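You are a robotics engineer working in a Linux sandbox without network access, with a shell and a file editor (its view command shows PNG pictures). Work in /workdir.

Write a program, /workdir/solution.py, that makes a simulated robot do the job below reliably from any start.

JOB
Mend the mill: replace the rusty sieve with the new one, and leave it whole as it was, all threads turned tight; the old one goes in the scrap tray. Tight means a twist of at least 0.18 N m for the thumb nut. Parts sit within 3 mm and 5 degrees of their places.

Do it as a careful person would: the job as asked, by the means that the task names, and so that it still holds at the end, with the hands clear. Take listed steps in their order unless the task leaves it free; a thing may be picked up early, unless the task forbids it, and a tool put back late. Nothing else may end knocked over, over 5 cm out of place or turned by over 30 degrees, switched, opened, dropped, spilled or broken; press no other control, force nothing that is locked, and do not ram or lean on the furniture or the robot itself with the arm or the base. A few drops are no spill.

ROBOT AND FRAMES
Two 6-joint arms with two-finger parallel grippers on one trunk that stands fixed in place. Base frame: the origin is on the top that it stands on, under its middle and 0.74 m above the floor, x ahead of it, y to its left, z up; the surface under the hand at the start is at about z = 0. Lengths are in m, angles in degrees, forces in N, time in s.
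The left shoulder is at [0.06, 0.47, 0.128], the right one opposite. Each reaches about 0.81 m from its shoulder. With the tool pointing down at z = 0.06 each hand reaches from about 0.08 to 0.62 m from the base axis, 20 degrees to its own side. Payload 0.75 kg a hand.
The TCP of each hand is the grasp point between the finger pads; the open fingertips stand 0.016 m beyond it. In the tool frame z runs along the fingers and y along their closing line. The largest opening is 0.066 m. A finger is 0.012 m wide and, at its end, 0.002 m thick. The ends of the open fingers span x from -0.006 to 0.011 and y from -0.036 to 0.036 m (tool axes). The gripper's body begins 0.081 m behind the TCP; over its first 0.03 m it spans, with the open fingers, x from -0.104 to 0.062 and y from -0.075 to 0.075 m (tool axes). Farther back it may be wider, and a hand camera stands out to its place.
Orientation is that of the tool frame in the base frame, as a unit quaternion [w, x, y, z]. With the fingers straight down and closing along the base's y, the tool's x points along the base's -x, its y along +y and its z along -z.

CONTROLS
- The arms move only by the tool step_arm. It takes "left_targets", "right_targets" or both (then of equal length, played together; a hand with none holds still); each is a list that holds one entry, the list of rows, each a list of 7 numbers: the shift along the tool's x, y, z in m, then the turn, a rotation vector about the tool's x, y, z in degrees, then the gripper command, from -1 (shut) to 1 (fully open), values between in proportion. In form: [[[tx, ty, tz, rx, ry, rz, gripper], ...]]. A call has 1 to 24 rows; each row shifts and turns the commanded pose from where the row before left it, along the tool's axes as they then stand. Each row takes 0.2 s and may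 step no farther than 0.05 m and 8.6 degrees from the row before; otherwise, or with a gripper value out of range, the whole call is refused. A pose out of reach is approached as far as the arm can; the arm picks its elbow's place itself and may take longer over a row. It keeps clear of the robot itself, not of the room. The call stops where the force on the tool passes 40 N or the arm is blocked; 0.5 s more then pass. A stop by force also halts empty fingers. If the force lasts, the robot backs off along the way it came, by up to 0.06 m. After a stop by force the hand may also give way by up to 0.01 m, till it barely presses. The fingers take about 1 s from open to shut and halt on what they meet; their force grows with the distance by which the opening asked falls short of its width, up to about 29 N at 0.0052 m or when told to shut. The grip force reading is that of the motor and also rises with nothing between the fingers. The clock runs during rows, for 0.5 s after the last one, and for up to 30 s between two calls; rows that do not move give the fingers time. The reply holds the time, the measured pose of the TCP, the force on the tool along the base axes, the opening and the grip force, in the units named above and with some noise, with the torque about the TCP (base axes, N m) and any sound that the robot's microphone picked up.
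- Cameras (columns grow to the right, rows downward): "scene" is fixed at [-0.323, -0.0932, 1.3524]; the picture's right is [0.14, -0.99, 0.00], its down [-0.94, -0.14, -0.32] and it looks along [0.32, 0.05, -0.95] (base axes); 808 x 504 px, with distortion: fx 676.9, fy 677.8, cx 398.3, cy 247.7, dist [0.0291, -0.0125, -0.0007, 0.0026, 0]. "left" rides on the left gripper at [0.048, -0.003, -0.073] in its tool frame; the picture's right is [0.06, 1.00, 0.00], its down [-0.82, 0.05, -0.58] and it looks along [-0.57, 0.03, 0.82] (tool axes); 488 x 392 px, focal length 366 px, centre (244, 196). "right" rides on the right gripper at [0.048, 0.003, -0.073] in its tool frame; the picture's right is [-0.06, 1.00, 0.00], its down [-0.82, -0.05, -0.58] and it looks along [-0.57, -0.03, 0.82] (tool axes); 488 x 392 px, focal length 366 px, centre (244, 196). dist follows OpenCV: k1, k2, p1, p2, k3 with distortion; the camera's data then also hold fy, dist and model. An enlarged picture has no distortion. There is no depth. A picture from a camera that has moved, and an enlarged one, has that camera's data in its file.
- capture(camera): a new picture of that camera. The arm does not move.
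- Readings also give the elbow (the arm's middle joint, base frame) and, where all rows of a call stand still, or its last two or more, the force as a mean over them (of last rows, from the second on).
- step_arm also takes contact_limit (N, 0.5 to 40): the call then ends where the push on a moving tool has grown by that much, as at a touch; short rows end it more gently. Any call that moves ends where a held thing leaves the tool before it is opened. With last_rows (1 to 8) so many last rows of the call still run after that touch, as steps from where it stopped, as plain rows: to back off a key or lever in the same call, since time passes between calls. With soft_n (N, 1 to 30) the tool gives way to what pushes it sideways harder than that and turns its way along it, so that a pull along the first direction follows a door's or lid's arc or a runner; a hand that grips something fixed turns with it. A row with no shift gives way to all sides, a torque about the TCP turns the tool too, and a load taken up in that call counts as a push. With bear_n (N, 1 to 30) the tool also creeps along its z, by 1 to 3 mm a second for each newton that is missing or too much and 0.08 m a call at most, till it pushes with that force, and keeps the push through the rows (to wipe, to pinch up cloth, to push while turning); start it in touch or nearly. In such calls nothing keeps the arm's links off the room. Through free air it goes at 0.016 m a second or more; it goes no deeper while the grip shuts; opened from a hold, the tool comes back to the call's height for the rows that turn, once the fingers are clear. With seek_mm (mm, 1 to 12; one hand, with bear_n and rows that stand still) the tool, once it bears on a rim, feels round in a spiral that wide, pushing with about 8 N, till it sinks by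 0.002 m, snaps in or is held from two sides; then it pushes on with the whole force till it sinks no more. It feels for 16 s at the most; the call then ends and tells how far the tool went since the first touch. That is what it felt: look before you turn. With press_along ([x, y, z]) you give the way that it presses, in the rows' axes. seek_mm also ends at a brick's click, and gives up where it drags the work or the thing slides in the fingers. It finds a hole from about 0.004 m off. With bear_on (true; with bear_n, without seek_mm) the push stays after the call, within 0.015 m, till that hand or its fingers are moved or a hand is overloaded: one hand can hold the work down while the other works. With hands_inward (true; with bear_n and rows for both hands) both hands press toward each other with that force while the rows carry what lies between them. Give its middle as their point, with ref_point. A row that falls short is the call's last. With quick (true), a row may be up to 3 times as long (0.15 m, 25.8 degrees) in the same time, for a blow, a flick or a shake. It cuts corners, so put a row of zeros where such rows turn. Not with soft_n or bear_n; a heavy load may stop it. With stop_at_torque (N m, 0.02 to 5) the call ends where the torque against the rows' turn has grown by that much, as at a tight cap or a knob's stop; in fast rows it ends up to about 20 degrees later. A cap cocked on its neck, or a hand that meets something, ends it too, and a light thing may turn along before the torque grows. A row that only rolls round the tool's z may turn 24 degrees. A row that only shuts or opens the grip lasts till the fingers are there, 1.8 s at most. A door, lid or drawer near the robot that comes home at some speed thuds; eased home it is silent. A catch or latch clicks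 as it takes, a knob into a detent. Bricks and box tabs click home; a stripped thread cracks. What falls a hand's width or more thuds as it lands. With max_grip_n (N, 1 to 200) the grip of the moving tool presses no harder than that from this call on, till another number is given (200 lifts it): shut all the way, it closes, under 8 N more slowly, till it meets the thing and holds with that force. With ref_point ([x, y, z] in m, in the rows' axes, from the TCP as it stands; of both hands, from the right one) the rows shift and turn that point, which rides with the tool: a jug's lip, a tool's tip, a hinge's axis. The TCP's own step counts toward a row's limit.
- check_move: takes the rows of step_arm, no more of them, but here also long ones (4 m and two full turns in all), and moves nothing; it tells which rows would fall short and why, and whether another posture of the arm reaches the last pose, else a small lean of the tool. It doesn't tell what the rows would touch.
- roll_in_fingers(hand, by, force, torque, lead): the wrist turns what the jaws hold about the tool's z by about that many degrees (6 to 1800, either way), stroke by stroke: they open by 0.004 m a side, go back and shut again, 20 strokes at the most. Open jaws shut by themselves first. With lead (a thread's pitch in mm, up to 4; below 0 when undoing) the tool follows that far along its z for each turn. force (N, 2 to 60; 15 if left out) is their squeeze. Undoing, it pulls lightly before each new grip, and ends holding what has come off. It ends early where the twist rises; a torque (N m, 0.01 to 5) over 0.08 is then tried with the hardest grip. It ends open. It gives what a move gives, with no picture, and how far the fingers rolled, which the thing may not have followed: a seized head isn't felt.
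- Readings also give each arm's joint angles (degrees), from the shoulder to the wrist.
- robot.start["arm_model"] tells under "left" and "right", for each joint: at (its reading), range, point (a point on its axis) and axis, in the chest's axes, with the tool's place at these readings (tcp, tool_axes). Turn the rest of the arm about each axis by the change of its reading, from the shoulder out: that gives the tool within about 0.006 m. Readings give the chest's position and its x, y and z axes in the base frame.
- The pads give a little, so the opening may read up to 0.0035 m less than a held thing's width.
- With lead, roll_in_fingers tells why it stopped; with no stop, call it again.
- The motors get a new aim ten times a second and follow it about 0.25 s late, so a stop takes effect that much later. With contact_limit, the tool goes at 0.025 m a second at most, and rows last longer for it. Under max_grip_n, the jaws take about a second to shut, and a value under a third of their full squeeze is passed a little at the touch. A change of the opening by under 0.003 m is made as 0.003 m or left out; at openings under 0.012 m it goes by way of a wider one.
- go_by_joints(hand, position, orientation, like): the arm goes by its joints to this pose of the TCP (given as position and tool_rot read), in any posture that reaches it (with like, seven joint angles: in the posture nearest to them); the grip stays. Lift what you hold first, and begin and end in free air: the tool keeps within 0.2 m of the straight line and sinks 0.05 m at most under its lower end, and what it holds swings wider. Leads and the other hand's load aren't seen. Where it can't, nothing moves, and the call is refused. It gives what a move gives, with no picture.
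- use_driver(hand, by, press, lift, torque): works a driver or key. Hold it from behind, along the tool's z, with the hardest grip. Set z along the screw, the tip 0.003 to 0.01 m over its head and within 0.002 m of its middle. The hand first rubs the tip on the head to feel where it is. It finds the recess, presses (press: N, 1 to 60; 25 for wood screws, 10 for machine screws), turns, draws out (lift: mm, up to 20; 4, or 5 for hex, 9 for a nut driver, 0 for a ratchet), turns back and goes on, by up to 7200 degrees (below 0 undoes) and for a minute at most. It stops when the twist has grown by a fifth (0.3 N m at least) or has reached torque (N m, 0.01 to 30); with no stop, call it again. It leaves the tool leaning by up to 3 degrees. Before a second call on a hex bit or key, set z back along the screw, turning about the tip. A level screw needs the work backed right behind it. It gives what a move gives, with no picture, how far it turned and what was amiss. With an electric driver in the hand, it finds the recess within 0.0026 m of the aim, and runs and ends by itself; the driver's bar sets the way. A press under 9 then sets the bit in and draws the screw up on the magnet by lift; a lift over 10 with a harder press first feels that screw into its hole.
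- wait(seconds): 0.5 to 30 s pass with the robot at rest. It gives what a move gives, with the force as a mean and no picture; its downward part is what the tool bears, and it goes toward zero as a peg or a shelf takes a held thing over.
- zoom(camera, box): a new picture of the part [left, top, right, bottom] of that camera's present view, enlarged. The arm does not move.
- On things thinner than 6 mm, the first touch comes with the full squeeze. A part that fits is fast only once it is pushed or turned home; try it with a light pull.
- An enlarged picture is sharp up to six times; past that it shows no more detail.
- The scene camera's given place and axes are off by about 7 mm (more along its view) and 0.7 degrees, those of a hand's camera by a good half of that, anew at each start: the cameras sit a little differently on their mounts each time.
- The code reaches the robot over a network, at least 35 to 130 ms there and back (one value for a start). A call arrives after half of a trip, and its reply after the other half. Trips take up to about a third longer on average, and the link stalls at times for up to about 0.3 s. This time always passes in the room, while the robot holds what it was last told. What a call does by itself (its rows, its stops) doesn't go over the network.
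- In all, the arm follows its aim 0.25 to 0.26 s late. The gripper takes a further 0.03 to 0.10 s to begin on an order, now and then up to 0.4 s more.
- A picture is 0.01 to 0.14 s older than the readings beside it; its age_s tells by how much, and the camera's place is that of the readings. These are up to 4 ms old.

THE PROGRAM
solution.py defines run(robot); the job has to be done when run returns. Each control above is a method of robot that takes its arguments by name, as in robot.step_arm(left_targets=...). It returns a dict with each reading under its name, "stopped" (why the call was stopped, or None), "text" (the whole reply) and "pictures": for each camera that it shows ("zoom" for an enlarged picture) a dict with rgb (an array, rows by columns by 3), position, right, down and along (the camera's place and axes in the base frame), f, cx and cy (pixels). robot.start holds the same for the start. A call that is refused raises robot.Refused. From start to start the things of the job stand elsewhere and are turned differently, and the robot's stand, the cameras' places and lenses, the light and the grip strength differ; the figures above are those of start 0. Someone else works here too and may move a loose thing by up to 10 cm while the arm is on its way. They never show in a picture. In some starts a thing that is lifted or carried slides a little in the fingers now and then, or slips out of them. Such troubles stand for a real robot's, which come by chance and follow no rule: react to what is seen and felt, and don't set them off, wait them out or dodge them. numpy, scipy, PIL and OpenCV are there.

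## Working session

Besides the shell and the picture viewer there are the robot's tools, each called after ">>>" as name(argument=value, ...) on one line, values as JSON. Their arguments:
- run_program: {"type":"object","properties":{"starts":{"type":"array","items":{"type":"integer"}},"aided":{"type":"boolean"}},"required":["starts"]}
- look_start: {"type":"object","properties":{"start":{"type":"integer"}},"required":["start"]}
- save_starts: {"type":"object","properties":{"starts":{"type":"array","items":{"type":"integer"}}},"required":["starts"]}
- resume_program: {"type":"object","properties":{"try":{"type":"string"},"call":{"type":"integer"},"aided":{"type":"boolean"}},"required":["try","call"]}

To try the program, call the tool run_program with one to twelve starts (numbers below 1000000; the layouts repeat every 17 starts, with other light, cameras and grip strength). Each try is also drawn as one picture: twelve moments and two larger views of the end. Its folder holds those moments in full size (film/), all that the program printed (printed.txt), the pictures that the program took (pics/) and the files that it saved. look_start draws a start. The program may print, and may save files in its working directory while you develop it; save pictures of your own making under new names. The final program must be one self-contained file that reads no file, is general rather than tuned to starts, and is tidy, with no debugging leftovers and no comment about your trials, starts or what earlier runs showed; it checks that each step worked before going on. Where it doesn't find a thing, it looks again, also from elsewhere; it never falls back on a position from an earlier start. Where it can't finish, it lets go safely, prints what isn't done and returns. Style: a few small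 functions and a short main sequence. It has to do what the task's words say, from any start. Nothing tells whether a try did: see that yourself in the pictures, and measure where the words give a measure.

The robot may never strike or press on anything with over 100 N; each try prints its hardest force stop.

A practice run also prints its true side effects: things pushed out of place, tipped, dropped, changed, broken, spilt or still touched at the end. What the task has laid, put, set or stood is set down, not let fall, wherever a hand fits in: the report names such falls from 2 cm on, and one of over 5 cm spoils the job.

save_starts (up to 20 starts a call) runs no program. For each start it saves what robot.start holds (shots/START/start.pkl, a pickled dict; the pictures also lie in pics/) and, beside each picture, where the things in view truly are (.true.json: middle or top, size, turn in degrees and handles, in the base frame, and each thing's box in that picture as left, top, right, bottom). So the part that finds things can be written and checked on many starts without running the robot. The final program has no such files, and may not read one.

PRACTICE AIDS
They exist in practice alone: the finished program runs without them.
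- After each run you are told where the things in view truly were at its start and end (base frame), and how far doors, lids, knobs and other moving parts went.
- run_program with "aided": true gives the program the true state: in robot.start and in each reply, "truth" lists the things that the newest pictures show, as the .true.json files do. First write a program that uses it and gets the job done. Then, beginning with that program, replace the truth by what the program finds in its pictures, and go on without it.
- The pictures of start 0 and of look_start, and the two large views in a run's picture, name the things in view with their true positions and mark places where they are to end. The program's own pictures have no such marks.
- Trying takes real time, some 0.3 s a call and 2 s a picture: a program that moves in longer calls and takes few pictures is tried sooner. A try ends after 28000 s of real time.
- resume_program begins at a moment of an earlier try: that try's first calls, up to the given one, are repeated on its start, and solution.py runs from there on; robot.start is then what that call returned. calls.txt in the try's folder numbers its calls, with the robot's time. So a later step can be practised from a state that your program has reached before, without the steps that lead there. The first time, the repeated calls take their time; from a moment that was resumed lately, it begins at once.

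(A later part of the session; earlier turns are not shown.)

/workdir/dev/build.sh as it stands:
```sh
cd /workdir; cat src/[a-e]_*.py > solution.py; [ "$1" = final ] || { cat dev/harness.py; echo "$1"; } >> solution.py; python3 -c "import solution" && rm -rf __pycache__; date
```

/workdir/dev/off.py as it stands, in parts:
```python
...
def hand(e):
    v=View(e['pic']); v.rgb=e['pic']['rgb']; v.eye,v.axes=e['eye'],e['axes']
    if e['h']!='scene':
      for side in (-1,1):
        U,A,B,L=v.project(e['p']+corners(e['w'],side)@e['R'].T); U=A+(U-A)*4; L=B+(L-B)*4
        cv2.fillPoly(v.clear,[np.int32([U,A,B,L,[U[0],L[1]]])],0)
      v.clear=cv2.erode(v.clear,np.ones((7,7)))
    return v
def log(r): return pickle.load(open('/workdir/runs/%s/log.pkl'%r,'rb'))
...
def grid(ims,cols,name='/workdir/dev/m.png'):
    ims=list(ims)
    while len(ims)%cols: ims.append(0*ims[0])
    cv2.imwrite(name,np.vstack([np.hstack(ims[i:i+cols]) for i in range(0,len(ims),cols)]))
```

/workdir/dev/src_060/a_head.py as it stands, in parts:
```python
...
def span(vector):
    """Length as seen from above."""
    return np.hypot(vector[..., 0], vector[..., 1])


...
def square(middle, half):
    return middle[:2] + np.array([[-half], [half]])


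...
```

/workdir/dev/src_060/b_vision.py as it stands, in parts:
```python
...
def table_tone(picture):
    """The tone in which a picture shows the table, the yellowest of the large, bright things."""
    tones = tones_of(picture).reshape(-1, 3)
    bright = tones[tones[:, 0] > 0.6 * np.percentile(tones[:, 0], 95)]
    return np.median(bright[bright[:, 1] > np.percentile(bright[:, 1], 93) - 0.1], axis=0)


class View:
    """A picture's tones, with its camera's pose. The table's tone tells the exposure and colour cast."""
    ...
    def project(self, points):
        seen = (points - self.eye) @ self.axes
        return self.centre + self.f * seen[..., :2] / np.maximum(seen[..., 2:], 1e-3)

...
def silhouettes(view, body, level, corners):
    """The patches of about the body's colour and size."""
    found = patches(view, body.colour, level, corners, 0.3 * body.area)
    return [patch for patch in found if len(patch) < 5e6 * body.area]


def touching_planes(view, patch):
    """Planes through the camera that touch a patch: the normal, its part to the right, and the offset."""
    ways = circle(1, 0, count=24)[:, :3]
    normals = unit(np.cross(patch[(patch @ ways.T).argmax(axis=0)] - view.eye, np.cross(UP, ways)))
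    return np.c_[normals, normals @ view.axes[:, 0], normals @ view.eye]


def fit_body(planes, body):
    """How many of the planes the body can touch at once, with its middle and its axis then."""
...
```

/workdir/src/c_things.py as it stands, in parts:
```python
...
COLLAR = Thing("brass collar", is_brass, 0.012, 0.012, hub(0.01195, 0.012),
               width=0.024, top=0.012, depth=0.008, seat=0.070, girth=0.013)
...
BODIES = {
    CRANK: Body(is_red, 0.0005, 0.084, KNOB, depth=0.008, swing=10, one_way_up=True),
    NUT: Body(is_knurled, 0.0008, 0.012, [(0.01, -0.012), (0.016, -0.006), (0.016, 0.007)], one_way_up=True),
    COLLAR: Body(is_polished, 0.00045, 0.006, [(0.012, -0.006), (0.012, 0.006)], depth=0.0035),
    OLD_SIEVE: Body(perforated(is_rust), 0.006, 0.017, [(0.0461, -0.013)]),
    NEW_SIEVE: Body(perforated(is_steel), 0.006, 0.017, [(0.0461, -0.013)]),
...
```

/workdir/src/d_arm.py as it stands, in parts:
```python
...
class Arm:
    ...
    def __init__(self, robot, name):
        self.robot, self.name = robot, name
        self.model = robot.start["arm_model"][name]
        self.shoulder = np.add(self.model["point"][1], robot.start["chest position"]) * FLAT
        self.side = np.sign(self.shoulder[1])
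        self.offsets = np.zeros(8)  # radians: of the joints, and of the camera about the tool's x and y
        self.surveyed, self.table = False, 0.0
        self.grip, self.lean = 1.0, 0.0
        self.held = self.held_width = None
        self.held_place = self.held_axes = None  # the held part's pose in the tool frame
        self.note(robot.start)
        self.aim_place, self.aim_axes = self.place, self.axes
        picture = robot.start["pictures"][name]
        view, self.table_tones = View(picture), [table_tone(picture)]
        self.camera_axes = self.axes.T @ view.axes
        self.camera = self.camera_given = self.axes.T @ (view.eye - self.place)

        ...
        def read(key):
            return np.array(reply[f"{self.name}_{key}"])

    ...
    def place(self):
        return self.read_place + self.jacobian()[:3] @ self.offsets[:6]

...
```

>>> run_program(starts=[224,204,205,206,208,210,212,213,216,217,218,220], aided=true)

```text
start 224: the program ran to its end; ended at 562 s after 496 calls; force stops 0; side effects: none; picture: runs/062_start224/film.png
truly, at the start (base frame, m): food mill bowl middle [0.192, 0.084, 0.046], turned -93.0 degrees; new sieve middle [0.009, -0.202, 0.012], turned -96.0 degrees; paddle crank middle [0.184, 0.023, 0.088], turned -113.0 degrees; thumb nut middle [0.191, 0.035, 0.091], turned -93.0 degrees; rusty sieve middle [0.191, 0.035, 0.048], turned -93.0 degrees; scrap top [0.209, -0.186, 0.004], turned -79.0 degrees; scrap tray middle [0.209, -0.186, 0.011], turned -79.0 degrees; food mill leaflet middle [0.469, 0.018, 0.133], turned -100.0 degrees
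truly, at the end (base frame, m): food mill bowl middle [0.195, 0.088, 0.046], turned -87.0 degrees; new sieve middle [0.009, -0.202, 0.012], turned -96.0 degrees; paddle crank middle [0.239, 0.283, 0.048], turned -70.0 degrees; brass collar middle [0.339, 0.403, 0.006], turned -38.0 degrees; thumb nut middle [0.4, 0.322, 0.01], turned 158.0 degrees; rusty sieve middle [0.199, 0.039, 0.048], turned -87.0 degrees; scrap top [0.209, -0.186, 0.004], turned -79.0 degrees; food mill leaflet middle [0.469, 0.018, 0.133], turned -100.0 degrees; scrap tray middle [0.209, -0.186, 0.011], turned -79.0 degrees

start 204: the program ran to its end; ended at 489 s after 433 calls; force stops 0; side effects: none; picture: runs/062_start204/film.png
truly, at the start (base frame, m): food mill bowl middle [0.192, 0.122, 0.046], turned -80.0 degrees; new sieve middle [0.018, -0.193, 0.012], turned -113.0 degrees; paddle crank middle [0.198, 0.06, 0.088], turned -100.0 degrees; thumb nut middle [0.202, 0.073, 0.091], turned -80.0 degrees; rusty sieve middle [0.202, 0.073, 0.048], turned -80.0 degrees; scrap top [0.203, -0.269, 0.004], turned -87.0 degrees; food mill leaflet middle [0.493, 0.034, 0.133], turned -88.0 degrees; scrap tray middle [0.203, -0.269, 0.011], turned -87.0 degrees
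truly, at the end (base frame, m): food mill bowl middle [0.193, 0.123, 0.046], turned -77.0 degrees; new sieve middle [0.018, -0.193, 0.012], turned -113.0 degrees; paddle crank middle [0.312, 0.352, 0.048], turned -158.0 degrees; brass collar middle [0.345, 0.411, 0.006], turned -17.0 degrees; thumb nut middle [0.299, 0.486, 0.01], turned -1.0 degrees; rusty sieve middle [0.205, 0.076, 0.048], turned -77.0 degrees; scrap top [0.203, -0.269, 0.004], turned -87.0 degrees; canning jar middle [0.54, 0.47, 0.059], turned -76.0 degrees; canning jar middle [0.51, 0.58, 0.059], turned -101.0 degrees; scrap tray middle [0.203, -0.269, 0.011], turned -87.0 degrees; food mill leaflet middle [0.493, 0.034, 0.133], turned -88.0 degrees

start 205: the program ran to its end; ended at 595 s after 503 calls; force stops 1, the hardest at 40 N; side effects: none; picture: runs/062_start205/film.png
truly, at the start (base frame, m): food mill bowl middle [0.2, -0.124, 0.046], turned 99.0 degrees; new sieve middle [0.277, 0.17, 0.012], turned 75.0 degrees; paddle crank middle [0.197, -0.062, 0.088], turned 79.0 degrees; thumb nut middle [0.192, -0.076, 0.091], turned 99.0 degrees; rusty sieve middle [0.192, -0.076, 0.048], turned 99.0 degrees; scrap top [0.043, 0.176, 0.004], turned 86.0 degrees; scrap tray middle [0.043, 0.176, 0.011], turned 86.0 degrees
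truly, at the end (base frame, m): food mill bowl middle [0.199, -0.127, 0.046], turned 106.0 degrees; new sieve middle [0.277, 0.17, 0.012], turned 75.0 degrees; paddle crank middle [0.357, -0.421, 0.048], turned 172.0 degrees; brass collar middle [0.291, -0.328, 0.006], turned 136.0 degrees; thumb nut middle [0.196, -0.261, 0.01], turned 8.0 degrees; rusty sieve middle [0.185, -0.08, 0.048], turned 106.0 degrees; scrap top [0.043, 0.176, 0.004], turned 86.0 degrees; scrap tray middle [0.043, 0.176, 0.011], turned 86.0 degrees

start 206: the program ran to its end; ended at 444 s after 400 calls; force stops 0; side effects: none; picture: runs/062_start206/film.png
truly, at the start (base frame, m): food mill bowl middle [0.207, 0.104, 0.046], turned -104.0 degrees; new sieve middle [0.045, -0.201, 0.012], turned -122.0 degrees; paddle crank middle [0.186, 0.045, 0.088], turned -124.0 degrees; thumb nut middle [0.195, 0.056, 0.091], turned -104.0 degrees; rusty sieve middle [0.195, 0.056, 0.048], turned -104.0 degrees; scrap top [0.242, -0.245, 0.004], turned -73.0 degrees; food mill leaflet middle [0.464, 0.045, 0.133], turned -93.0 degrees; scrap tray middle [0.242, -0.245, 0.011], turned -73.0 degrees; canning jar middle [0.54, 0.47, 0.059], turned -76.0 degrees
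truly, at the end (base frame, m): food mill bowl middle [0.206, 0.1, 0.046], turned -104.0 degrees; new sieve middle [0.045, -0.201, 0.012], turned -122.0 degrees; paddle crank middle [0.248, 0.29, 0.048], turned -84.0 degrees; thumb nut middle [0.405, 0.434, 0.01], turned -70.0 degrees; rusty sieve middle [0.195, 0.053, 0.048], turned -104.0 degrees; scrap top [0.242, -0.245, 0.004], turned -73.0 degrees; scrap tray middle [0.242, -0.245, 0.011], turned -73.0 degrees; food mill leaflet middle [0.464, 0.045, 0.133], turned -93.0 degrees; canning jar middle [0.54, 0.47, 0.059], turned -76.0 degrees; canning jar middle [0.51, 0.58, 0.059], turned -101.0 degrees

start 208: the program ran to its end; ended at 622 s after 531 calls; force stops 0; side effects: none; picture: runs/062_start208/film.png
truly, at the start (base frame, m): food mill bowl middle [0.21, 0.118, 0.046], turned -88.0 degrees; new sieve middle [0.021, -0.238, 0.012], turned -76.0 degrees; paddle crank middle [0.207, 0.056, 0.088], turned -108.0 degrees; thumb nut middle [0.213, 0.069, 0.091], turned -88.0 degrees; rusty sieve middle [0.213, 0.069, 0.048], turned -88.0 degrees; scrap top [0.234, -0.237, 0.004], turned -54.0 degrees; food mill leaflet middle [0.494, -0.037, 0.133], turned -91.0 degrees; scrap tray middle [0.234, -0.237, 0.011], turned -54.0 degrees
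truly, at the end (base frame, m): food mill bowl middle [0.209, 0.105, 0.046], turned -85.0 degrees; new sieve middle [0.021, -0.238, 0.012], turned -76.0 degrees; paddle crank middle [0.342, 0.366, 0.049], turned -33.0 degrees; brass collar middle [0.293, 0.421, 0.006], turned -34.0 degrees; thumb nut middle [0.329, 0.491, 0.01], turned 134.0 degrees; rusty sieve middle [0.214, 0.056, 0.048], turned -85.0 degrees; scrap top [0.234, -0.237, 0.004], turned -54.0 degrees; canning jar middle [0.54, 0.47, 0.059], turned -76.0 degrees; scrap tray middle [0.234, -0.237, 0.011], turned -54.0 degrees; food mill leaflet middle [0.494, -0.037, 0.133], turned -91.0 degrees

start 210: the program ran to its end; ended at 563 s after 501 calls; force stops 0; side effects: none; picture: runs/062_start210/film.png
truly, at the start (base frame, m): food mill bowl middle [0.201, 0.096, 0.046], turned -111.0 degrees; new sieve middle [0.026, -0.171, 0.012], turned -88.0 degrees; paddle crank middle [0.174, 0.04, 0.088], turned -131.0 degrees; thumb nut middle [0.185, 0.049, 0.091], turned -111.0 degrees; rusty sieve middle [0.185, 0.049, 0.048], turned -111.0 degrees; scrap top [0.213, -0.194, 0.004], turned -97.0 degrees; food mill leaflet middle [0.478, 0.065, 0.133], turned -85.0 degrees; scrap tray middle [0.213, -0.194, 0.011], turned -97.0 degrees
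truly, at the end (base frame, m): food mill bowl middle [0.2, 0.088, 0.046], turned -103.0 degrees; new sieve middle [0.026, -0.171, 0.012], turned -88.0 degrees; paddle crank middle [0.338, 0.394, 0.048], turned -158.0 degrees; brass collar middle [0.289, 0.533, 0.006], turned -142.0 degrees; thumb nut middle [0.079, 0.202, 0.01], turned -125.0 degrees; rusty sieve middle [0.189, 0.04, 0.048], turned -103.0 degrees; scrap top [0.213, -0.194, 0.004], turned -97.0 degrees; canning jar middle [0.51, 0.58, 0.059], turned -101.0 degrees; canning jar middle [0.54, 0.47, 0.059], turned -76.0 degrees; scrap tray middle [0.213, -0.194, 0.011], turned -97.0 degrees

start 212: the program ran to its end; ended at 673 s after 535 calls; force stops 0; side effects: none; picture: runs/062_start212/film.png
truly, at the start (base frame, m): food mill bowl middle [0.189, 0.027, 0.046], turned -94.0 degrees; new sieve middle [0.028, -0.201, 0.012], turned -95.0 degrees; paddle crank middle [0.179, -0.034, 0.088], turned -114.0 degrees; thumb nut middle [0.186, -0.022, 0.091], turned -94.0 degrees; rusty sieve middle [0.186, -0.022, 0.048], turned -94.0 degrees; scrap top [0.217, -0.237, 0.004], turned -81.0 degrees; canning jar middle [0.54, 0.47, 0.059], turned -76.0 degrees; canning jar middle [0.51, 0.58, 0.059], turned -101.0 degrees; scrap tray middle [0.217, -0.237, 0.011], turned -81.0 degrees; food mill leaflet middle [0.494, -0.067, 0.133], turned -95.0 degrees
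truly, at the end (base frame, m): food mill bowl middle [0.192, 0.031, 0.046], turned -89.0 degrees; new sieve middle [0.028, -0.201, 0.012], turned -95.0 degrees; paddle crank middle [0.318, -0.363, 0.048], turned -86.0 degrees; brass collar middle [0.42, -0.456, 0.006], turned -158.0 degrees; thumb nut middle [0.095, -0.248, 0.01], turned 50.0 degrees; rusty sieve middle [0.194, -0.018, 0.048], turned -89.0 degrees; scrap top [0.215, -0.229, 0.004], turned -80.0 degrees; canning jar middle [0.51, 0.58, 0.059], turned -101.0 degrees; canning jar middle [0.54, 0.47, 0.059], turned -76.0 degrees; scrap tray middle [0.215, -0.229, 0.011], turned -80.0 degrees; food mill leaflet middle [0.494, -0.067, 0.133], turned -95.0 degrees

start 213: the program ran to its end; ended at 502 s after 430 calls; force stops 0; side effects: none; picture: runs/062_start213/film.png
truly, at the start (base frame, m): food mill bowl middle [0.18, 0.14, 0.046], turned -83.0 degrees; new sieve middle [0.012, -0.18, 0.012], turned -96.0 degrees; paddle crank middle [0.182, 0.078, 0.088], turned -103.0 degrees; thumb nut middle [0.187, 0.091, 0.091], turned -83.0 degrees; rusty sieve middle [0.187, 0.091, 0.048], turned -83.0 degrees; scrap top [0.219, -0.243, 0.004], turned -113.0 degrees; food mill leaflet middle [0.468, 0.115, 0.133], turned -93.0 degrees; scrap tray middle [0.219, -0.243, 0.011], turned -113.0 degrees; canning jar middle [0.54, 0.47, 0.059], turned -76.0 degrees
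truly, at the end (base frame, m): food mill bowl middle [0.181, 0.138, 0.046], turned -83.0 degrees; new sieve middle [0.012, -0.18, 0.012], turned -96.0 degrees; paddle crank middle [0.296, 0.452, 0.048], turned -108.0 degrees; brass collar middle [0.222, 0.303, 0.006], turned -61.0 degrees; thumb nut middle [0.295, 0.514, 0.01], turned 140.0 degrees; rusty sieve middle [0.188, 0.09, 0.048], turned -83.0 degrees; scrap top [0.219, -0.243, 0.004], turned -113.0 degrees; canning jar middle [0.51, 0.58, 0.059], turned -101.0 degrees; canning jar middle [0.54, 0.47, 0.059], turned -76.0 degrees; scrap tray middle [0.219, -0.243, 0.011], turned -113.0 degrees; food mill leaflet middle [0.468, 0.115, 0.133], turned -93.0 degrees

start 216: the program ran to its end; ended at 608 s after 551 calls; force stops 0; side effects: none; picture: runs/062_start216/film.png
truly, at the start (base frame, m): food mill bowl middle [0.159, 0.111, 0.046], turned -90.0 degrees; new sieve middle [0.116, -0.245, 0.012], turned -119.0 degrees; paddle crank middle [0.153, 0.049, 0.088], turned -110.0 degrees; thumb nut middle [0.16, 0.062, 0.091], turned -90.0 degrees; rusty sieve middle [0.16, 0.062, 0.048], turned -90.0 degrees; scrap top [0.326, -0.193, 0.004], turned -96.0 degrees; food mill leaflet middle [0.453, 0.179, 0.133], turned -87.0 degrees; scrap tray middle [0.326, -0.193, 0.011], turned -96.0 degrees; canning jar middle [0.54, 0.47, 0.059], turned -76.0 degrees
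truly, at the end (base frame, m): food mill bowl middle [0.159, 0.109, 0.046], turned -89.0 degrees; new sieve middle [0.116, -0.245, 0.012], turned -119.0 degrees; paddle crank middle [0.335, 0.531, 0.048], turned -107.0 degrees; brass collar middle [0.233, 0.253, 0.006], turned -55.0 degrees; thumb nut middle [0.209, 0.277, 0.01], turned 130.0 degrees; rusty sieve middle [0.161, 0.06, 0.048], turned -89.0 degrees; scrap top [0.326, -0.193, 0.004], turned -96.0 degrees; food mill leaflet middle [0.453, 0.179, 0.133], turned -87.0 degrees; scrap tray middle [0.326, -0.193, 0.011], turned -96.0 degrees; canning jar middle [0.54, 0.47, 0.059], turned -76.0 degrees; canning jar middle [0.51, 0.58, 0.059], turned -101.0 degrees

start 217: the program ran to its end; ended at 545 s after 454 calls; force stops 0; side effects: none; picture: runs/062_start217/film.png
truly, at the start (base frame, m): food mill bowl middle [0.216, 0.112, 0.046], turned -80.0 degrees; new sieve middle [0.044, -0.167, 0.012], turned -105.0 degrees; paddle crank middle [0.222, 0.05, 0.088], turned -100.0 degrees; thumb nut middle [0.226, 0.064, 0.091], turned -80.0 degrees; rusty sieve middle [0.226, 0.064, 0.048], turned -80.0 degrees; scrap top [0.227, -0.261, 0.004], turned -92.0 degrees; food mill leaflet middle [0.486, 0.159, 0.133], turned -92.0 degrees; scrap tray middle [0.227, -0.261, 0.011], turned -92.0 degrees
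truly, at the end (base frame, m): food mill bowl middle [0.217, 0.111, 0.046], turned -79.0 degrees; new sieve middle [0.044, -0.167, 0.012], turned -105.0 degrees; paddle crank middle [0.19, 0.345, 0.048], turned -54.0 degrees; brass collar middle [0.302, 0.469, 0.006], turned -21.0 degrees; thumb nut middle [0.277, 0.538, 0.01], turned 11.0 degrees; rusty sieve middle [0.227, 0.063, 0.048], turned -79.0 degrees; scrap top [0.227, -0.261, 0.004], turned -92.0 degrees; scrap tray middle [0.227, -0.261, 0.011], turned -92.0 degrees; food mill leaflet middle [0.486, 0.159, 0.133], turned -92.0 degrees; canning jar middle [0.54, 0.47, 0.059], turned -76.0 degrees; canning jar middle [0.51, 0.58, 0.059], turned -101.0 degrees

start 218: the program ran to its end; ended at 873 s after 795 calls; force stops 0; side effects: none; picture: runs/062_start218/film.png
truly, at the start (base frame, m): food mill bowl middle [0.201, -0.067, 0.046], turned -99.0 degrees; new sieve middle [-0.006, -0.271, 0.012], turned -89.0 degrees; paddle crank middle [0.186, -0.127, 0.088], turned -119.0 degrees; thumb nut middle [0.195, -0.116, 0.091], turned -99.0 degrees; rusty sieve middle [0.195, -0.116, 0.048], turned -99.0 degrees; scrap top [0.225, -0.345, 0.004], turned -70.0 degrees; canning jar middle [0.51, 0.48, 0.059], turned -101.0 degrees; canning jar middle [0.54, 0.37, 0.059], turned -76.0 degrees; scrap tray middle [0.225, -0.345, 0.011], turned -70.0 degrees
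truly, at the end (base frame, m): food mill bowl middle [0.202, -0.066, 0.046], turned -98.0 degrees; new sieve middle [-0.006, -0.271, 0.012], turned -89.0 degrees; paddle crank middle [0.365, -0.451, 0.048], turned -119.0 degrees; brass collar middle [0.263, -0.269, 0.015], turned -160.0 degrees; thumb nut middle [0.42, -0.391, 0.01], turned -15.0 degrees; rusty sieve middle [0.195, -0.115, 0.048], turned -98.0 degrees; scrap top [0.227, -0.345, 0.004], turned -70.0 degrees; canning jar middle [0.51, 0.48, 0.059], turned -101.0 degrees; canning jar middle [0.54, 0.37, 0.059], turned -76.0 degrees; scrap tray middle [0.227, -0.345, 0.011], turned -70.0 degrees

start 220: the program ran to its end; ended at 884 s after 769 calls; force stops 0; side effects: none; picture: runs/062_start220/film.png
truly, at the start (base frame, m): food mill bowl middle [0.21, 0.06, 0.046], turned -77.0 degrees; new sieve middle [0.072, -0.261, 0.012], turned -103.0 degrees; paddle crank middle [0.219, -0.002, 0.088], turned -97.0 degrees; thumb nut middle [0.222, 0.012, 0.091], turned -77.0 degrees; rusty sieve middle [0.222, 0.012, 0.048], turned -77.0 degrees; scrap top [0.283, -0.248, 0.004], turned -77.0 degrees; food mill leaflet middle [0.49, 0.147, 0.133], turned -93.0 degrees; scrap tray middle [0.283, -0.248, 0.011], turned -77.0 degrees
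truly, at the end (base frame, m): food mill bowl middle [0.21, 0.059, 0.046], turned -77.0 degrees; new sieve middle [0.072, -0.261, 0.012], turned -103.0 degrees; paddle crank middle [0.184, 0.321, 0.048], turned -42.0 degrees; brass collar middle [0.113, 0.161, 0.011], turned -151.0 degrees; thumb nut middle [0.291, 0.522, 0.01], turned -7.0 degrees; rusty sieve middle [0.222, 0.012, 0.048], turned -77.0 degrees; scrap top [0.283, -0.248, 0.004], turned -77.0 degrees; scrap tray middle [0.283, -0.248, 0.011], turned -77.0 degrees; canning jar middle [0.51, 0.58, 0.059], turned -101.0 degrees; canning jar middle [0.54, 0.47, 0.059], turned -76.0 degrees
```

```bash
cd /workdir; sh dev/build.sh final; for d in runs/062_*; do echo "== $d"; grep -h "INJECTED\|Mishap\|< approach\|CRASH\|CUT\|ATTEMPT 2\|NOTE.*force" $d/printed.txt | cut -c1-190; done
```

```text
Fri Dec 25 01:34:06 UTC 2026
== runs/062_start204
 406.5 #363 . . INJECTED DROP crank 0.196
Mishap: the crank slipped from the fingers.
 438.1 #388 . . < approach left crank [275.  178.1  84.5] [  7.1 -81.3 996.7] None = 57.83 3.731 3.731
 489.0 #433 ATTEMPT 2 1
 489.0 #433 CUT SHORT
== runs/062_start205
 339.9 #302 . . INJECTED DROP brass collar 0.162
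Mishap: the brass collar slipped from the fingers.
 413.6 #363 . . . INJECTED DROP crank 0.228
Mishap: the crank slipped from the fingers.
 450.2 #389 . . < approach right crank [ 258.7 -210.7   86. ] [-34.1 126.9 991.3] None = -64.45 7.424 7.424
 547.3 #464 . . < approach right brass collar [ 109.5 -183.9   12.3] [-663.9  746.5   44.3] None = 53.28 19 -77.59
 577.5 #488 . . . . NOTE ['stopped in row 3 (right hand): the force on the tool passed its limit at 40 N (the readings are from after the stop); the commanded pose is now the measured one']
 594.6 #503 ATTEMPT 2 1
 594.6 #503 CUT SHORT
== runs/062_start206
 410.4 #371 . . INJECTED DROP crank 0.258
Mishap: the crank slipped from the fingers.
 443.7 #400 ATTEMPT 2 1
 443.7 #400 CUT SHORT
== runs/062_start208
 463.6 #406 . . INJECTED DROP crank 0.167
Mishap: the crank slipped from the fingers.
 496.8 #432 . . < approach left crank [315.7 114.   84.2] [-107.7  -19.1  994. ] None = -55 25 2.659
Mishap: the crank slipped from the fingers.
 560.6 #479 . . < approach left crank [325.6 106.   83.4] [-107.7  -19.1  994. ] None = -55 25 2.659
 621.8 #531 ATTEMPT 2 1
 621.8 #531 CUT SHORT
== runs/062_start210
 348.8 #319 . . INJECTED DROP brass collar 0.149
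Mishap: the brass collar slipped from the fingers.
 400.5 #366 . . . INJECTED DROP crank 0.203
Mishap: the crank slipped from the fingers.
 429.7 #390 . . < approach left crank [251.  126.1  85.8] [  7.1 -81.3 996.7] None = 53.2 3.491 3.491
 505.5 #457 . . < approach left brass collar [217.7 145.    5.3] [   0.    0. 1000.] None = 72.51 -19 0
 562.9 #501 ATTEMPT 2 1
 562.9 #501 CUT SHORT
== runs/062_start212
 274.7 #229 . . INJECTED DROP thumb nut 0.178
Mishap: the thumb nut slipped from the fingers.
 336.0 #278 . . INJECTED DROP brass collar 0.161
Mishap: the brass collar slipped from the fingers.
 403.2 #331 . . . INJECTED DROP crank 0.179
Mishap: the crank slipped from the fingers.
 461.0 #372 . . < approach right crank [ 243.6 -272.6   13.1] [-283.  -921.1  267.3] None = 72.92 36 74.49
 539.6 #433 . . < approach right crank [ 322.6 -404.1   81.7] [ 156.6 -155.6  975.3] None = -44.82 -12.75 -12.75
Mishap: the crank slipped from the fingers.
 614.6 #491 . . < approach right brass collar [ 120.9 -134.5    6.5] [ 25.8   0.  999.7] None = 57.16 -0.8025 -0.8025
 672.6 #535 ATTEMPT 2 1
 672.6 #535 CUT SHORT
== runs/062_start213
 361.8 #316 . . INJECTED DROP brass collar 0.226
Mishap: the brass collar slipped from the fingers.
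 415.1 #362 . . INJECTED DROP crank 0.150
Mishap: the crank slipped from the fingers.
 447.5 #386 . . < approach left crank [284.4 159.8  85.1] [  7.1 -81.3 996.7] None = 38.17 2.563 2.563
 501.4 #430 ATTEMPT 2 1
 501.4 #430 CUT SHORT
== runs/062_start216
 316.6 #293 . . INJECTED DROP thumb nut 0.139
Mishap: the thumb nut slipped from the fingers.
 366.2 #338 . . . INJECTED DROP brass collar 0.231
Mishap: the brass collar slipped from the fingers.
 417.2 #385 . . . INJECTED DROP crank 0.152
Mishap: the crank slipped from the fingers.
 450.2 #411 . . < approach left crank [237.  122.9 106. ] [ 58.7  76.6 995.3] None = 38.87 -5.382 -5.382
 530.0 #483 . . < approach left thumb nut [200.2 179.2  11.7] [   0.    0. 1000.] None = 70.73 -19 0
 607.7 #551 ATTEMPT 2 1
 607.7 #551 CUT SHORT
== runs/062_start217
 452.9 #382 . . INJECTED DROP crank 0.179
Mishap: the crank slipped from the fingers.
 487.9 #407 . . < approach left crank [246.4 157.9 115. ] [-179.4  304.9  935.3] None = -59.53 20 20.72
 544.7 #454 ATTEMPT 2 1
 544.7 #454 CUT SHORT
== runs/062_start218
 276.9 #261 . . INJECTED DROP thumb nut 0.175
Mishap: the thumb nut slipped from the fingers.
 316.0 #294 . . < approach right thumb nut [ 256.5 -284.7   12.7] [   0.    0. 1000.] [940.3 340.4   0. ] = 19.9 0 0
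 392.5 #369 . . INJECTED DROP brass collar 0.145
Mishap: the brass collar slipped from the fingers.
 493.0 #456 . . . INJECTED DROP crank 0.237
Mishap: the crank slipped from the fingers.
 547.0 #499 . . < approach right crank [ 468.4 -225.4   12.9] [681.1 701.4 210. ] None = 30 25 -77.41
 626.8 #570 . . < approach right crank [ 373.  -424.9   15.4] [ 665.9    4.9 -746. ] None = 0.4209 -36 -138.2
Mishap: the brass collar was not found.
Mishap: the brass collar was not found.
Mishap: the brass collar was not found.
 872.7 #795 CUT SHORT
== runs/062_start220
 370.6 #336 . . INJECTED DROP brass collar 0.140
Mishap: the brass collar slipped from the fingers.
 526.6 #467 . . . INJECTED DROP crank 0.196
Mishap: the crank slipped from the fingers.
 558.5 #493 . . < approach left crank [213.  137.5  84.6] [-107.7  -19.1  994. ] None = -84.73 -0.5245 -0.5245
Mishap: the brass collar was not found.
Mishap: the brass collar was not found.
 883.4 #769 CUT SHORT
== runs/062_start224
 349.9 #319 . . INJECTED DROP thumb nut 0.189
Mishap: the thumb nut slipped from the fingers.
 452.5 #406 . . . INJECTED DROP crank 0.248
Mishap: the crank slipped from the fingers.
 506.4 #452 . . < approach left thumb nut [239.1 181.    8.1] [ 104.5   32.4 -994. ] None = 74.15 -20 -176.6
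 561.3 #496 ATTEMPT 2 1
 561.3 #496 CUT SHORT
```

```bash
cd /workdir && for s in 220 218; do echo == $s; grep -A400 "INJECTED DROP brass" runs/062_start$s/printed.txt | grep "measure_fallen\|pics \|find_in brass\|Mishap\|> retrieve" | cut -c1-170 | head -64; done; cat dev/show.py
```

```text
== 220
Mishap: the brass collar slipped from the fingers.
 377.8 #340 > retrieve brass collar
 383.4 #345 . > measure_fallen left brass collar [223.7  14.1  50. ] 0.33 30
 391.3 #354 .   pics 66 .. {'centre': [0.113, 0.161, 0.011], 'yaw': -151.0, 'tilt': 90}
 396.6 #357 . < find_in brass collar 0 = None pic 70 true [113 161  -5] yaw -151.0 tilt 90
 396.6 #358 . < find_in brass collar 0 = None pic 71 true [113 161  -5] yaw -151.0 tilt 90
 396.6 #359 . < find_in brass collar 0 = None pic 72 true [113 161  -5] yaw -151.0 tilt 90
 396.6 #360 . < find_in brass collar 0 = Fit([555.5 646.2  -3.7] tilt 0.4 q 0.50 seen 0.59) pic 73 true [113 161  -5] yaw -151.0 tilt 90
 401.2 #362 . < find_in brass collar -0.001487 = Fit([553.3 571.8  -1.5] tilt 0.0 q 0.49 seen 1.00) pic 74 true [113 161  -5] yaw -151.0 tilt 90
 402.7 #364 . < find_in brass collar -0.001487 = Fit([565.9 486.3  -1.5] tilt 0.0 q 0.53 seen 0.53) pic 75 true [113 161  -5] yaw -151.0 tilt 90
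 402.7 #365 . > measure_fallen left brass collar [482.1 539.   50. ] 0.33 30
 412.7 #373 .   pics 77 .. {'centre': [0.113, 0.161, 0.011], 'yaw': -151.0, 'tilt': 90}
 420.6 #377 . < find_in brass collar 0 = Fit([120.3 159.1  -0.4] tilt 0.0 q 0.50 seen 1.00) pic 81 true [113 161  -5] yaw -151.0 tilt 90
 428.3 #382 . < find_in brass collar -0.001487 = Fit([114.6 165.   -1.2] tilt 0.0 q 0.61 seen 1.00) pic 82 true [113 161  -5] yaw -151.0 tilt 90
 431.1 #385 . < find_in brass collar -0.001487 = None pic 83 true [113 161  -5] yaw -151.0 tilt 90
 431.1 #386 . > measure_fallen left brass collar [120.3 159.1  50. ] 0.33 30
 440.5 #395 .   pics 85 .. {'centre': [0.113, 0.161, 0.011], 'yaw': -151.0, 'tilt': 90}
 448.6 #400 . < find_in brass collar 0 = Fit([119.7 154.7   0.9] tilt 0.1 q 0.55 seen 1.00) pic 89 true [113 161  -5] yaw -151.0 tilt 90
 450.7 #402 . < find_in brass collar 0 = None pic 90 true [113 161  -5] yaw -151.0 tilt 90
 452.8 #404 . < find_in brass collar 0 = None pic 91 true [113 161  -5] yaw -151.0 tilt 90
 454.8 #406 . < find_in brass collar 0 = None pic 92 true [113 161  -5] yaw -151.0 tilt 90
 456.9 #408 . < find_in brass collar 0 = None pic 93 true [113 161  -5] yaw -151.0 tilt 90
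 459.0 #410 . < find_in brass collar 0 = None pic 94 true [113 161  -5] yaw -151.0 tilt 90
 467.2 #415 . < find_in brass collar 0 = Fit([114.5 163.6   0.3] tilt 0.0 q 0.66 seen 0.36) pic 95 true [113 161  -5] yaw -151.0 tilt 90
 469.3 #417 . < find_in brass collar 0 = Fit([117.4 171.   -0.1] tilt 0.0 q 0.57 seen 1.00) pic 96 true [113 161  -5] yaw -151.0 tilt 90
 471.3 #419 . < find_in brass collar 0 = None pic 97 true [113 161  -5] yaw -151.0 tilt 90
 473.3 #421 . < find_in brass collar 0 = Fit([114.  170.7   0.5] tilt 0.0 q 0.45 seen 0.68) pic 98 true [113 161  -5] yaw -151.0 tilt 90
 475.4 #423 . < find_in brass collar 0 = Fit([594.2 473.2  -0.1] tilt 0.0 q 0.44 seen 1.00) pic 99 true [113 161  -5] yaw -151.0 tilt 90
 477.6 #425 . < find_in brass collar 0 = Fit([557.1 479.8  -0.2] tilt 0.0 q 0.47 seen 0.83) pic 100 true [113 161  -5] yaw -151.0 tilt 90
 480.3 #427 . < find_in brass collar -0.001487 = Fit([549.7 583.4  -1.7] tilt 0.0 q 0.54 seen 0.55) pic 101 true [113 161  -5] yaw -151.0 tilt 90
 481.7 #429 . < find_in brass collar -0.001487 = None pic 102 true [113 161  -5] yaw -151.0 tilt 90
 481.7 #430 . > measure_fallen left brass collar [557.1 479.8  50. ] 0.33 30
 492.2 #438 .   pics 104 .. {'centre': [0.113, 0.161, 0.011], 'yaw': -151.0, 'tilt': 90}
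 499.0 #442 . < find_in brass collar 0 = None pic 108 true [113 161  -5] yaw -151.0 tilt 90
Mishap: the crank slipped from the fingers.
 533.2 #471 > retrieve crank
 538.9 #476 . > measure_fallen left crank [223.2  14.9  50. ] 0.33 30
 546.7 #485 . < measure_fallen left crank [223.2  14.9  50. ] 0.33 30 = [216.  138.4  80.7] [-148.6 -178.4  972.7]
 546.7 #485 .   pics 115 .. {'centre': [0.205, 0.187, 0.048], 'yaw': -83.0, 'tilt': 0}
 546.7 #485 . > measure_fallen left crank [216.  138.4  80.7] 0.22 27
 558.5 #493 . < measure_fallen left crank [216.  138.4  80.7] 0.22 27 = [213.  137.5  84.6] [-107.7  -19.1  994. ]
 558.5 #493 .   pics 119 .. {'centre': [0.205, 0.187, 0.048], 'yaw': -83.0, 'tilt': 0}
 603.3 #528 > retrieve crank
 614.1 #539 > retrieve brass collar
 618.0 #543 . > measure_fallen left brass collar [223.7  14.1  50. ] 0.33 30
 625.6 #552 .   pics 130 .. {'centre': [0.113, 0.161, 0.011], 'yaw': -151.0, 'tilt': 90}
 630.9 #555 . < find_in brass collar 0 = None pic 134 true [113 161  -5] yaw -151.0 tilt 90
 630.9 #556 . < find_in brass collar 0 = None pic 135 true [113 161  -5] yaw -151.0 tilt 90
 630.9 #557 . < find_in brass collar 0 = None pic 136 true [113 161  -5] yaw -151.0 tilt 90
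 630.9 #558 . < find_in brass collar 0 = Fit([512.1 603.2   1. ] tilt 0.5 q 0.44 seen 1.00) pic 137 true [113 161  -5] yaw -151.0 tilt 90
 635.7 #560 . < find_in brass collar -0.001487 = Fit([554.7 571.8  -1.5] tilt 0.0 q 0.44 seen 1.00) pic 138 true [113 161  -5] yaw -151.0 tilt 90
 637.1 #562 . < find_in brass collar -0.001487 = Fit([565.3 486.7  -1.7] tilt 0.0 q 0.47 seen 0.45) pic 139 true [113 161  -5] yaw -151.0 tilt 90
 637.1 #563 . > measure_fallen left brass collar [482.9 539.2  50. ] 0.33 30
 647.2 #571 .   pics 141 .. {'centre': [0.113, 0.161, 0.011], 'yaw': -151.0, 'tilt': 90}
 655.0 #575 . < find_in brass collar 0 = Fit([121.1 162.1  -0.2] tilt 0.0 q 0.53 seen 1.00) pic 145 true [113 161  -5] yaw -151.0 tilt 90
 662.6 #580 . < find_in brass collar -0.001487 = Fit([114.5 165.2  -1.5] tilt 0.0 q 0.57 seen 1.00) pic 146 true [113 161  -5] yaw -151.0 tilt 90
 665.4 #583 . < find_in brass collar -0.001487 = None pic 147 true [113 161  -5] yaw -151.0 tilt 90
 665.4 #584 . > measure_fallen left brass collar [121.1 162.1  50. ] 0.33 30
 675.0 #593 .   pics 149 .. {'centre': [0.113, 0.161, 0.011], 'yaw': -151.0, 'tilt': 90}
 680.4 #596 . < find_in brass collar -0.001487 = Fit([117.6 169.6  -1.3] tilt 0.0 q 0.50 seen 1.00) pic 153 true [113 161  -5] yaw -151.0 tilt 90
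 683.0 #599 . < find_in brass collar -0.001487 = None pic 154 true [113 161  -5] yaw -151.0 tilt 90
 683.0 #600 . > measure_fallen left brass collar [111.2 121.7  50. ] 0.33 30
 692.1 #609 .   pics 156 .. {'centre': [0.113, 0.161, 0.011], 'yaw': -151.0, 'tilt': 90}
 700.4 #614 . < find_in brass collar 0 = Fit([123.4 148.8  -0. ] tilt 0.0 q 0.57 seen 1.00) pic 160 true [113 161  -5] yaw -151.0 tilt 90
== 218
Mishap: the brass collar slipped from the fingers.
 398.6 #372 > retrieve brass collar
 403.4 #377 . > measure_fallen right brass collar [ 193.4 -108.4   50. ] 0.33 30
 415.1 #386 .   pics 70 .. {'centre': [0.263, -0.269, 0.015], 'yaw': -161.0, 'tilt': 90}
 418.5 #389 . < find_in brass collar 0 = Fit([ 268.6 -268.    -0.3] tilt 0.7 q 0.50 seen 1.00) pic 74 true [ 263 -269   -1] yaw -161.0 tilt 90
 422.1 #392 . < find_in brass collar 0.0006608 = Fit([ 259.5 -259.3    0.1] tilt 0.0 q 0.42 seen 1.00) pic 75 true [ 263 -269   -1] yaw -161.0 tilt 90
 425.0 #395 . < find_in brass collar 0.0006608 = None pic 76 true [ 263 -269   -1] yaw -161.0 tilt 90
 425.0 #396 . > measure_fallen right brass collar [ 268.6 -268.    50. ] 0.33 30
 437.6 #406 .   pics 78 .. {'centre': [0.263, -0.269, 0.015], 'yaw': -161.0, 'tilt': 90}
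 440.6 #409 . < find_in brass collar 0 = Fit([ 267.7 -267.8    1. ] tilt 0.5 q 0.50 seen 1.00) pic 82 true [ 263 -269   -1] yaw -161.0 tilt 90
 440.6 #410 . < find_in brass collar 0 = Fit([ 268.5 -268.2   -0.9] tilt 0.6 q 0.52 seen 1.00) pic 83 true [ 263 -269   -1] yaw -161.0 tilt 90
 440.6 #411 . < find_in brass collar 0 = Fit([578.7 415.9   1.7] tilt 0.5 q 0.65 seen 0.26) pic 84 true [ 263 -269   -1] yaw -161.0 tilt 90
 446.6 #414 . < find_in brass collar 0 = None pic 85
 448.6 #416 . < find_in brass collar 0 = Fit([ 260.8 -259.4   -0.5] tilt 0.0 q 0.44 seen 1.00) pic 86 true [ 263 -269   -1] yaw -161.0 tilt 90
 451.3 #419 . < find_in brass collar 0 = Fit([ 262.4 -260.4    0.2] tilt 0.0 q 0.42 seen 1.00) pic 87 true [ 263 -269   -1] yaw -161.0 tilt 90
 454.0 #422 . < find_in brass collar 0 = Fit([ 263.  -262.9    0.5] tilt 0.0 q 0.56 seen 1.00) pic 88 true [ 263 -269   -1] yaw -161.0 tilt 90
 455.9 #424 . < find_in brass collar 0 = Fit([ 262.6 -260.     0.4] tilt 0.0 q 0.49 seen 1.00) pic 89 true [ 263 -269   -1] yaw -161.0 tilt 90
 458.6 #427 . < find_in brass collar 0 = None pic 90
 460.5 #429 . < find_in brass collar 0 = None pic 91
Mishap: the crank slipped from the fingers.
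 499.7 #461 > retrieve crank
 504.6 #466 . > measure_fallen right crank [ 193.6 -107.9   50. ] 0.33 30
 516.3 #475 .   pics 98 .. {'centre': [0.413, -0.241, 0.048], 'yaw': -28.0, 'tilt': 75}
 524.2 #482 . > measure_fallen right crank [ 449.8 -224.7   50. ] 0.33 30
 534.3 #490 . < measure_fallen right crank [ 449.8 -224.7   50. ] 0.33 30 = [ 468.5 -224.9   12.9] [681.1 701.4 210. ]
 534.3 #490 .   pics 104 .. {'centre': [0.413, -0.241, 0.048], 'yaw': -28.0, 'tilt': 75}
 534.3 #490 . > measure_fallen right crank [ 468.5 -224.9   12.9] 0.22 48
 547.0 #499 . < measure_fallen right crank [ 468.5 -224.9   12.9] 0.22 48 = [ 468.4 -225.4   12.9] [681.1 701.4 210. ]
 547.0 #499 .   pics 108 .. {'centre': [0.413, -0.241, 0.048], 'yaw': -28.0, 'tilt': 75}
 593.0 #541 > retrieve crank
 604.2 #551 . > measure_fallen right crank [ 345. -495.   50.] 0.33 30
 613.3 #560 . < measure_fallen right crank [ 345. -495.   50.] 0.33 30 = [ 372.9 -424.2   15.6] [ 572.3   34.6 -819.3]
 613.3 #560 .   pics 115 .. {'centre': [0.325, -0.387, 0.015], 'yaw': -60.0, 'tilt': 137}
 613.3 #560 . > measure_fallen right crank [ 372.9 -424.2   15.6] 0.22 48
 626.8 #570 . < measure_fallen right crank [ 372.9 -424.2   15.6] 0.22 48 = [ 373.  -424.9   15.4] [ 665.9    4.9 -746. ]
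 626.8 #570 .   pics 119 .. {'centre': [0.325, -0.387, 0.015], 'yaw': -60.0, 'tilt': 137}
 669.6 #609 > retrieve crank
 683.6 #623 > retrieve brass collar
 689.6 #629 . > measure_fallen right brass collar [ 193.4 -108.4   50. ] 0.33 30
 701.3 #638 .   pics 130 .. {'centre': [0.263, -0.269, 0.015], 'yaw': -160.0, 'tilt': 90}
 704.8 #641 . < find_in brass collar 0 = Fit([ 269.6 -267.1   -2.2] tilt 0.3 q 0.45 seen 1.00) pic 134 true [ 263 -269   -1] yaw -160.0 tilt 90
 708.2 #644 . < find_in brass collar 0.0006608 = None pic 135 true [ 263 -269   -1] yaw -160.0 tilt 90
 708.2 #644 . > measure_fallen right brass collar [ 269.6 -267.1   50. ] 0.33 30
 717.9 #652 .   pics 136 .. {'centre': [0.263, -0.269, 0.015], 'yaw': -160.0, 'tilt': 90}
 720.8 #655 . < find_in brass collar 0 = Fit([ 268.8 -267.4   -0.7] tilt 0.4 q 0.53 seen 1.00) pic 140 true [ 263 -269   -1] yaw -160.0 tilt 90
 720.8 #656 . < find_in brass collar 0 = Fit([ 269.9 -266.7   -3.2] tilt 0.8 q 0.48 seen 1.00) pic 141 true [ 263 -269   -1] yaw -160.0 tilt 90
 720.8 #657 . < find_in brass collar 0 = Fit([518.8 503.5  -0.7] tilt 1.0 q 0.51 seen 1.00) pic 142 true [ 263 -269   -1] yaw -160.0 tilt 90
 726.8 #660 . < find_in brass collar 0 = None pic 143
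 728.9 #662 . < find_in brass collar 0 = Fit([ 261.2 -258.7   -0.1] tilt 0.0 q 0.41 seen 1.00) pic 144 true [ 263 -269   -1] yaw -160.0 tilt 90
 731.6 #665 . < find_in brass collar 0 = None pic 145 true [ 263 -269   -1] yaw -160.0 tilt 90
 734.3 #668 . < find_in brass collar 0 = Fit([ 261.7 -258.9    0.5] tilt 0.0 q 0.49 seen 1.00) pic 146 true [ 263 -269   -1] yaw -160.0 tilt 90
 737.0 #671 . < find_in brass collar 0 = Fit([ 262.2 -259.5    0.3] tilt 0.0 q 0.48 seen 1.00) pic 147 true [ 263 -269   -1] yaw -160.0 tilt 90
 739.7 #674 . < find_in brass collar 0 = None pic 148
 742.4 #677 . < find_in brass collar 0 = None pic 149
Mishap: the brass collar was not found.
 746.5 #679 > retrieve brass collar
 749.8 #683 . > measure_fallen right brass collar [ 193.4 -108.4   50. ] 0.33 30
 761.4 #692 .   pics 152 .. {'centre': [0.263, -0.269, 0.015], 'yaw': -160.0, 'tilt': 90}
 765.1 #695 . < find_in brass collar 0 = Fit([ 268.2 -266.6    1.5] tilt 0.5 q 0.43 seen 1.00) pic 156 true [ 263 -269   -1] yaw -160.0 tilt 90
 768.7 #698 . < find_in brass collar 0.0006608 = Fit([ 262.7 -260.     0.5] tilt 0.0 q 0.41 seen 1.00) pic 157 true [ 263 -269   -1] yaw -160.0 tilt 90
 771.6 #701 . < find_in brass collar 0.0006608 = None pic 158 true [ 263 -269   -1] yaw -160.0 tilt 90
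 771.6 #702 . > measure_fallen right brass collar [ 268.2 -266.6   50. ] 0.33 30
 785.0 #713 .   pics 160 .. {'centre': [0.263, -0.269, 0.015], 'yaw': -160.0, 'tilt': 90}
 787.9 #716 . < find_in brass collar 0 = Fit([ 268.8 -267.4   -0.4] tilt 0.3 q 0.55 seen 1.00) pic 164 true [ 263 -269   -1] yaw -160.0 tilt 90
# usage: show.py cols scale run:idx ...   (draws logged fits)
import sys
exec(open('/workdir/dev/off.py').read())
TH={t.name:t for t in (MILL,TRAY,NUT,COLLAR,CRANK,OLD_SIEVE,NEW_SIEVE)}
cols,k=int(sys.argv[1]),float(sys.argv[2]); ims=[]; C={}
for a in sys.argv[3:]:
    r,ii=a.split(':'); r=r.replace('_','_start'); L=C.setdefault(r,None) or log(r); C[r]=L
    for i in map(int,ii.split(',')):
        e=L[i]; v=hand(e); kk=k*488/v.rgb.shape[1]
        im=cv2.resize(v.rgb[:,:,::-1],None,fx=kk,fy=kk,interpolation=cv2.INTER_CUBIC if kk>1 else cv2.INTER_AREA); txt=''
        for n,f in e.get('fits',[]):
            if f and n in TH and TH[n].outline is not None: draw(v,TH[n].outline[::2],f[0],f[1],kk,im)
            txt+=' %s'%(f and round(f[2],2))
        if e.get('body') and e['body'][1]:
            b=BODIES[TH[e['body'][0]]]; m,a=e['body'][1]; R=Rotation.align_vectors([a],[UP])[0].as_matrix()
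            draw(v,np.vstack([circle(r,z,count=30) for r,z in b.profile]),m,R,kk,im)
        cv2.putText(im,'%s:%d %s%s'%(r[9:],i,e['tag'][:24],txt),(3,14),0,0.5,(0,255,0),1)
        o=np.zeros((int(392*k),int(488*k),3),np.uint8); h,w=min(o.shape[0],im.shape[0]),min(o.shape[1],im.shape[1]); o[:h,:w]=im[:h,:w]; ims.append(o)
grid(ims,cols)
```

```bash
cd /workdir && cat > /tmp/c.py <<'EOF'
exec(open('/workdir/dev/off.py').read())
ims=[]; B=BODIES[COLLAR]
for r,i0 in (('062_start220',85),('062_start220',149),('062_start218',78),('062_start218',136)):
    L=log(r); h=L[i0]['h']; tone=np.median([table_tone(e['pic']) for e in L if e['h']==h and not e.get('surveyed')],axis=0); ch=[]
    for e in L[i0:i0+4]:
        v=hand(e); v.tones=View(e['pic'],tone).tones; place=e['body'][2]
        f=silhouettes(v,B,place[2],square(place,.16)); f.sort(key=lambda p:span(p.mean(axis=0)-place))
        im=v.rgb[:,:,::-1].copy()
        for k,p in enumerate(f):
            hull=cv2.convexHull(np.int32(np.round(v.project(p)))); cv2.polylines(im,[hull],True,(0,255,0) if k<2 else (0,0,255),1)
        ims.append(im); print(r,[len(p) for p in f],end=' ')
        ch.append([touching_planes(v,p) for p in f[:2]]+[np.zeros((0,5))])
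    fits=[(fit_body(pl,B),len(pl)) for pl in map(np.vstack,product(*ch)) if len(pl)>24]
    print(tone,[(round(f[0]),f[1]*1e3,f[2],n) for f,n in sorted(fits,key=lambda f:-f[0][0])[:2]])
grid(ims,4)
EOF
python3 /tmp/c.py
```

```text
062_start220 [291] 062_start220 [] 062_start220 [148] 062_start220 [] [177.31   0.42   0.12] [(25, array([114.76, 163.08,   2.46]), array([-0.42,  0.91,  0.01]), 48)]
062_start220 [294] 062_start220 [] 062_start220 [] 062_start220 [] [177.31   0.42   0.12] []
062_start218 [139] 062_start218 [139] 062_start218 [155] 062_start218 [200] [180.13   0.35   0.03] [(18, array([ 261.78, -258.17,   10.6 ]), array([0.39, 0.59, 0.71]), 48), (17, array([ 261.53, -261.84,   16.76]), array([0.91, 0.06, 0.4 ]), 72)]
062_start218 [] 062_start218 [137] 062_start218 [151] 062_start218 [202] [180.13   0.35   0.03] [(18, array([ 262.31, -257.38,    9.94]), array([0.39, 0.59, 0.71]), 48), (17, array([ 266.01, -261.74,    4.65]), array([-0.99,  0.11,  0.09]), 48)]
```

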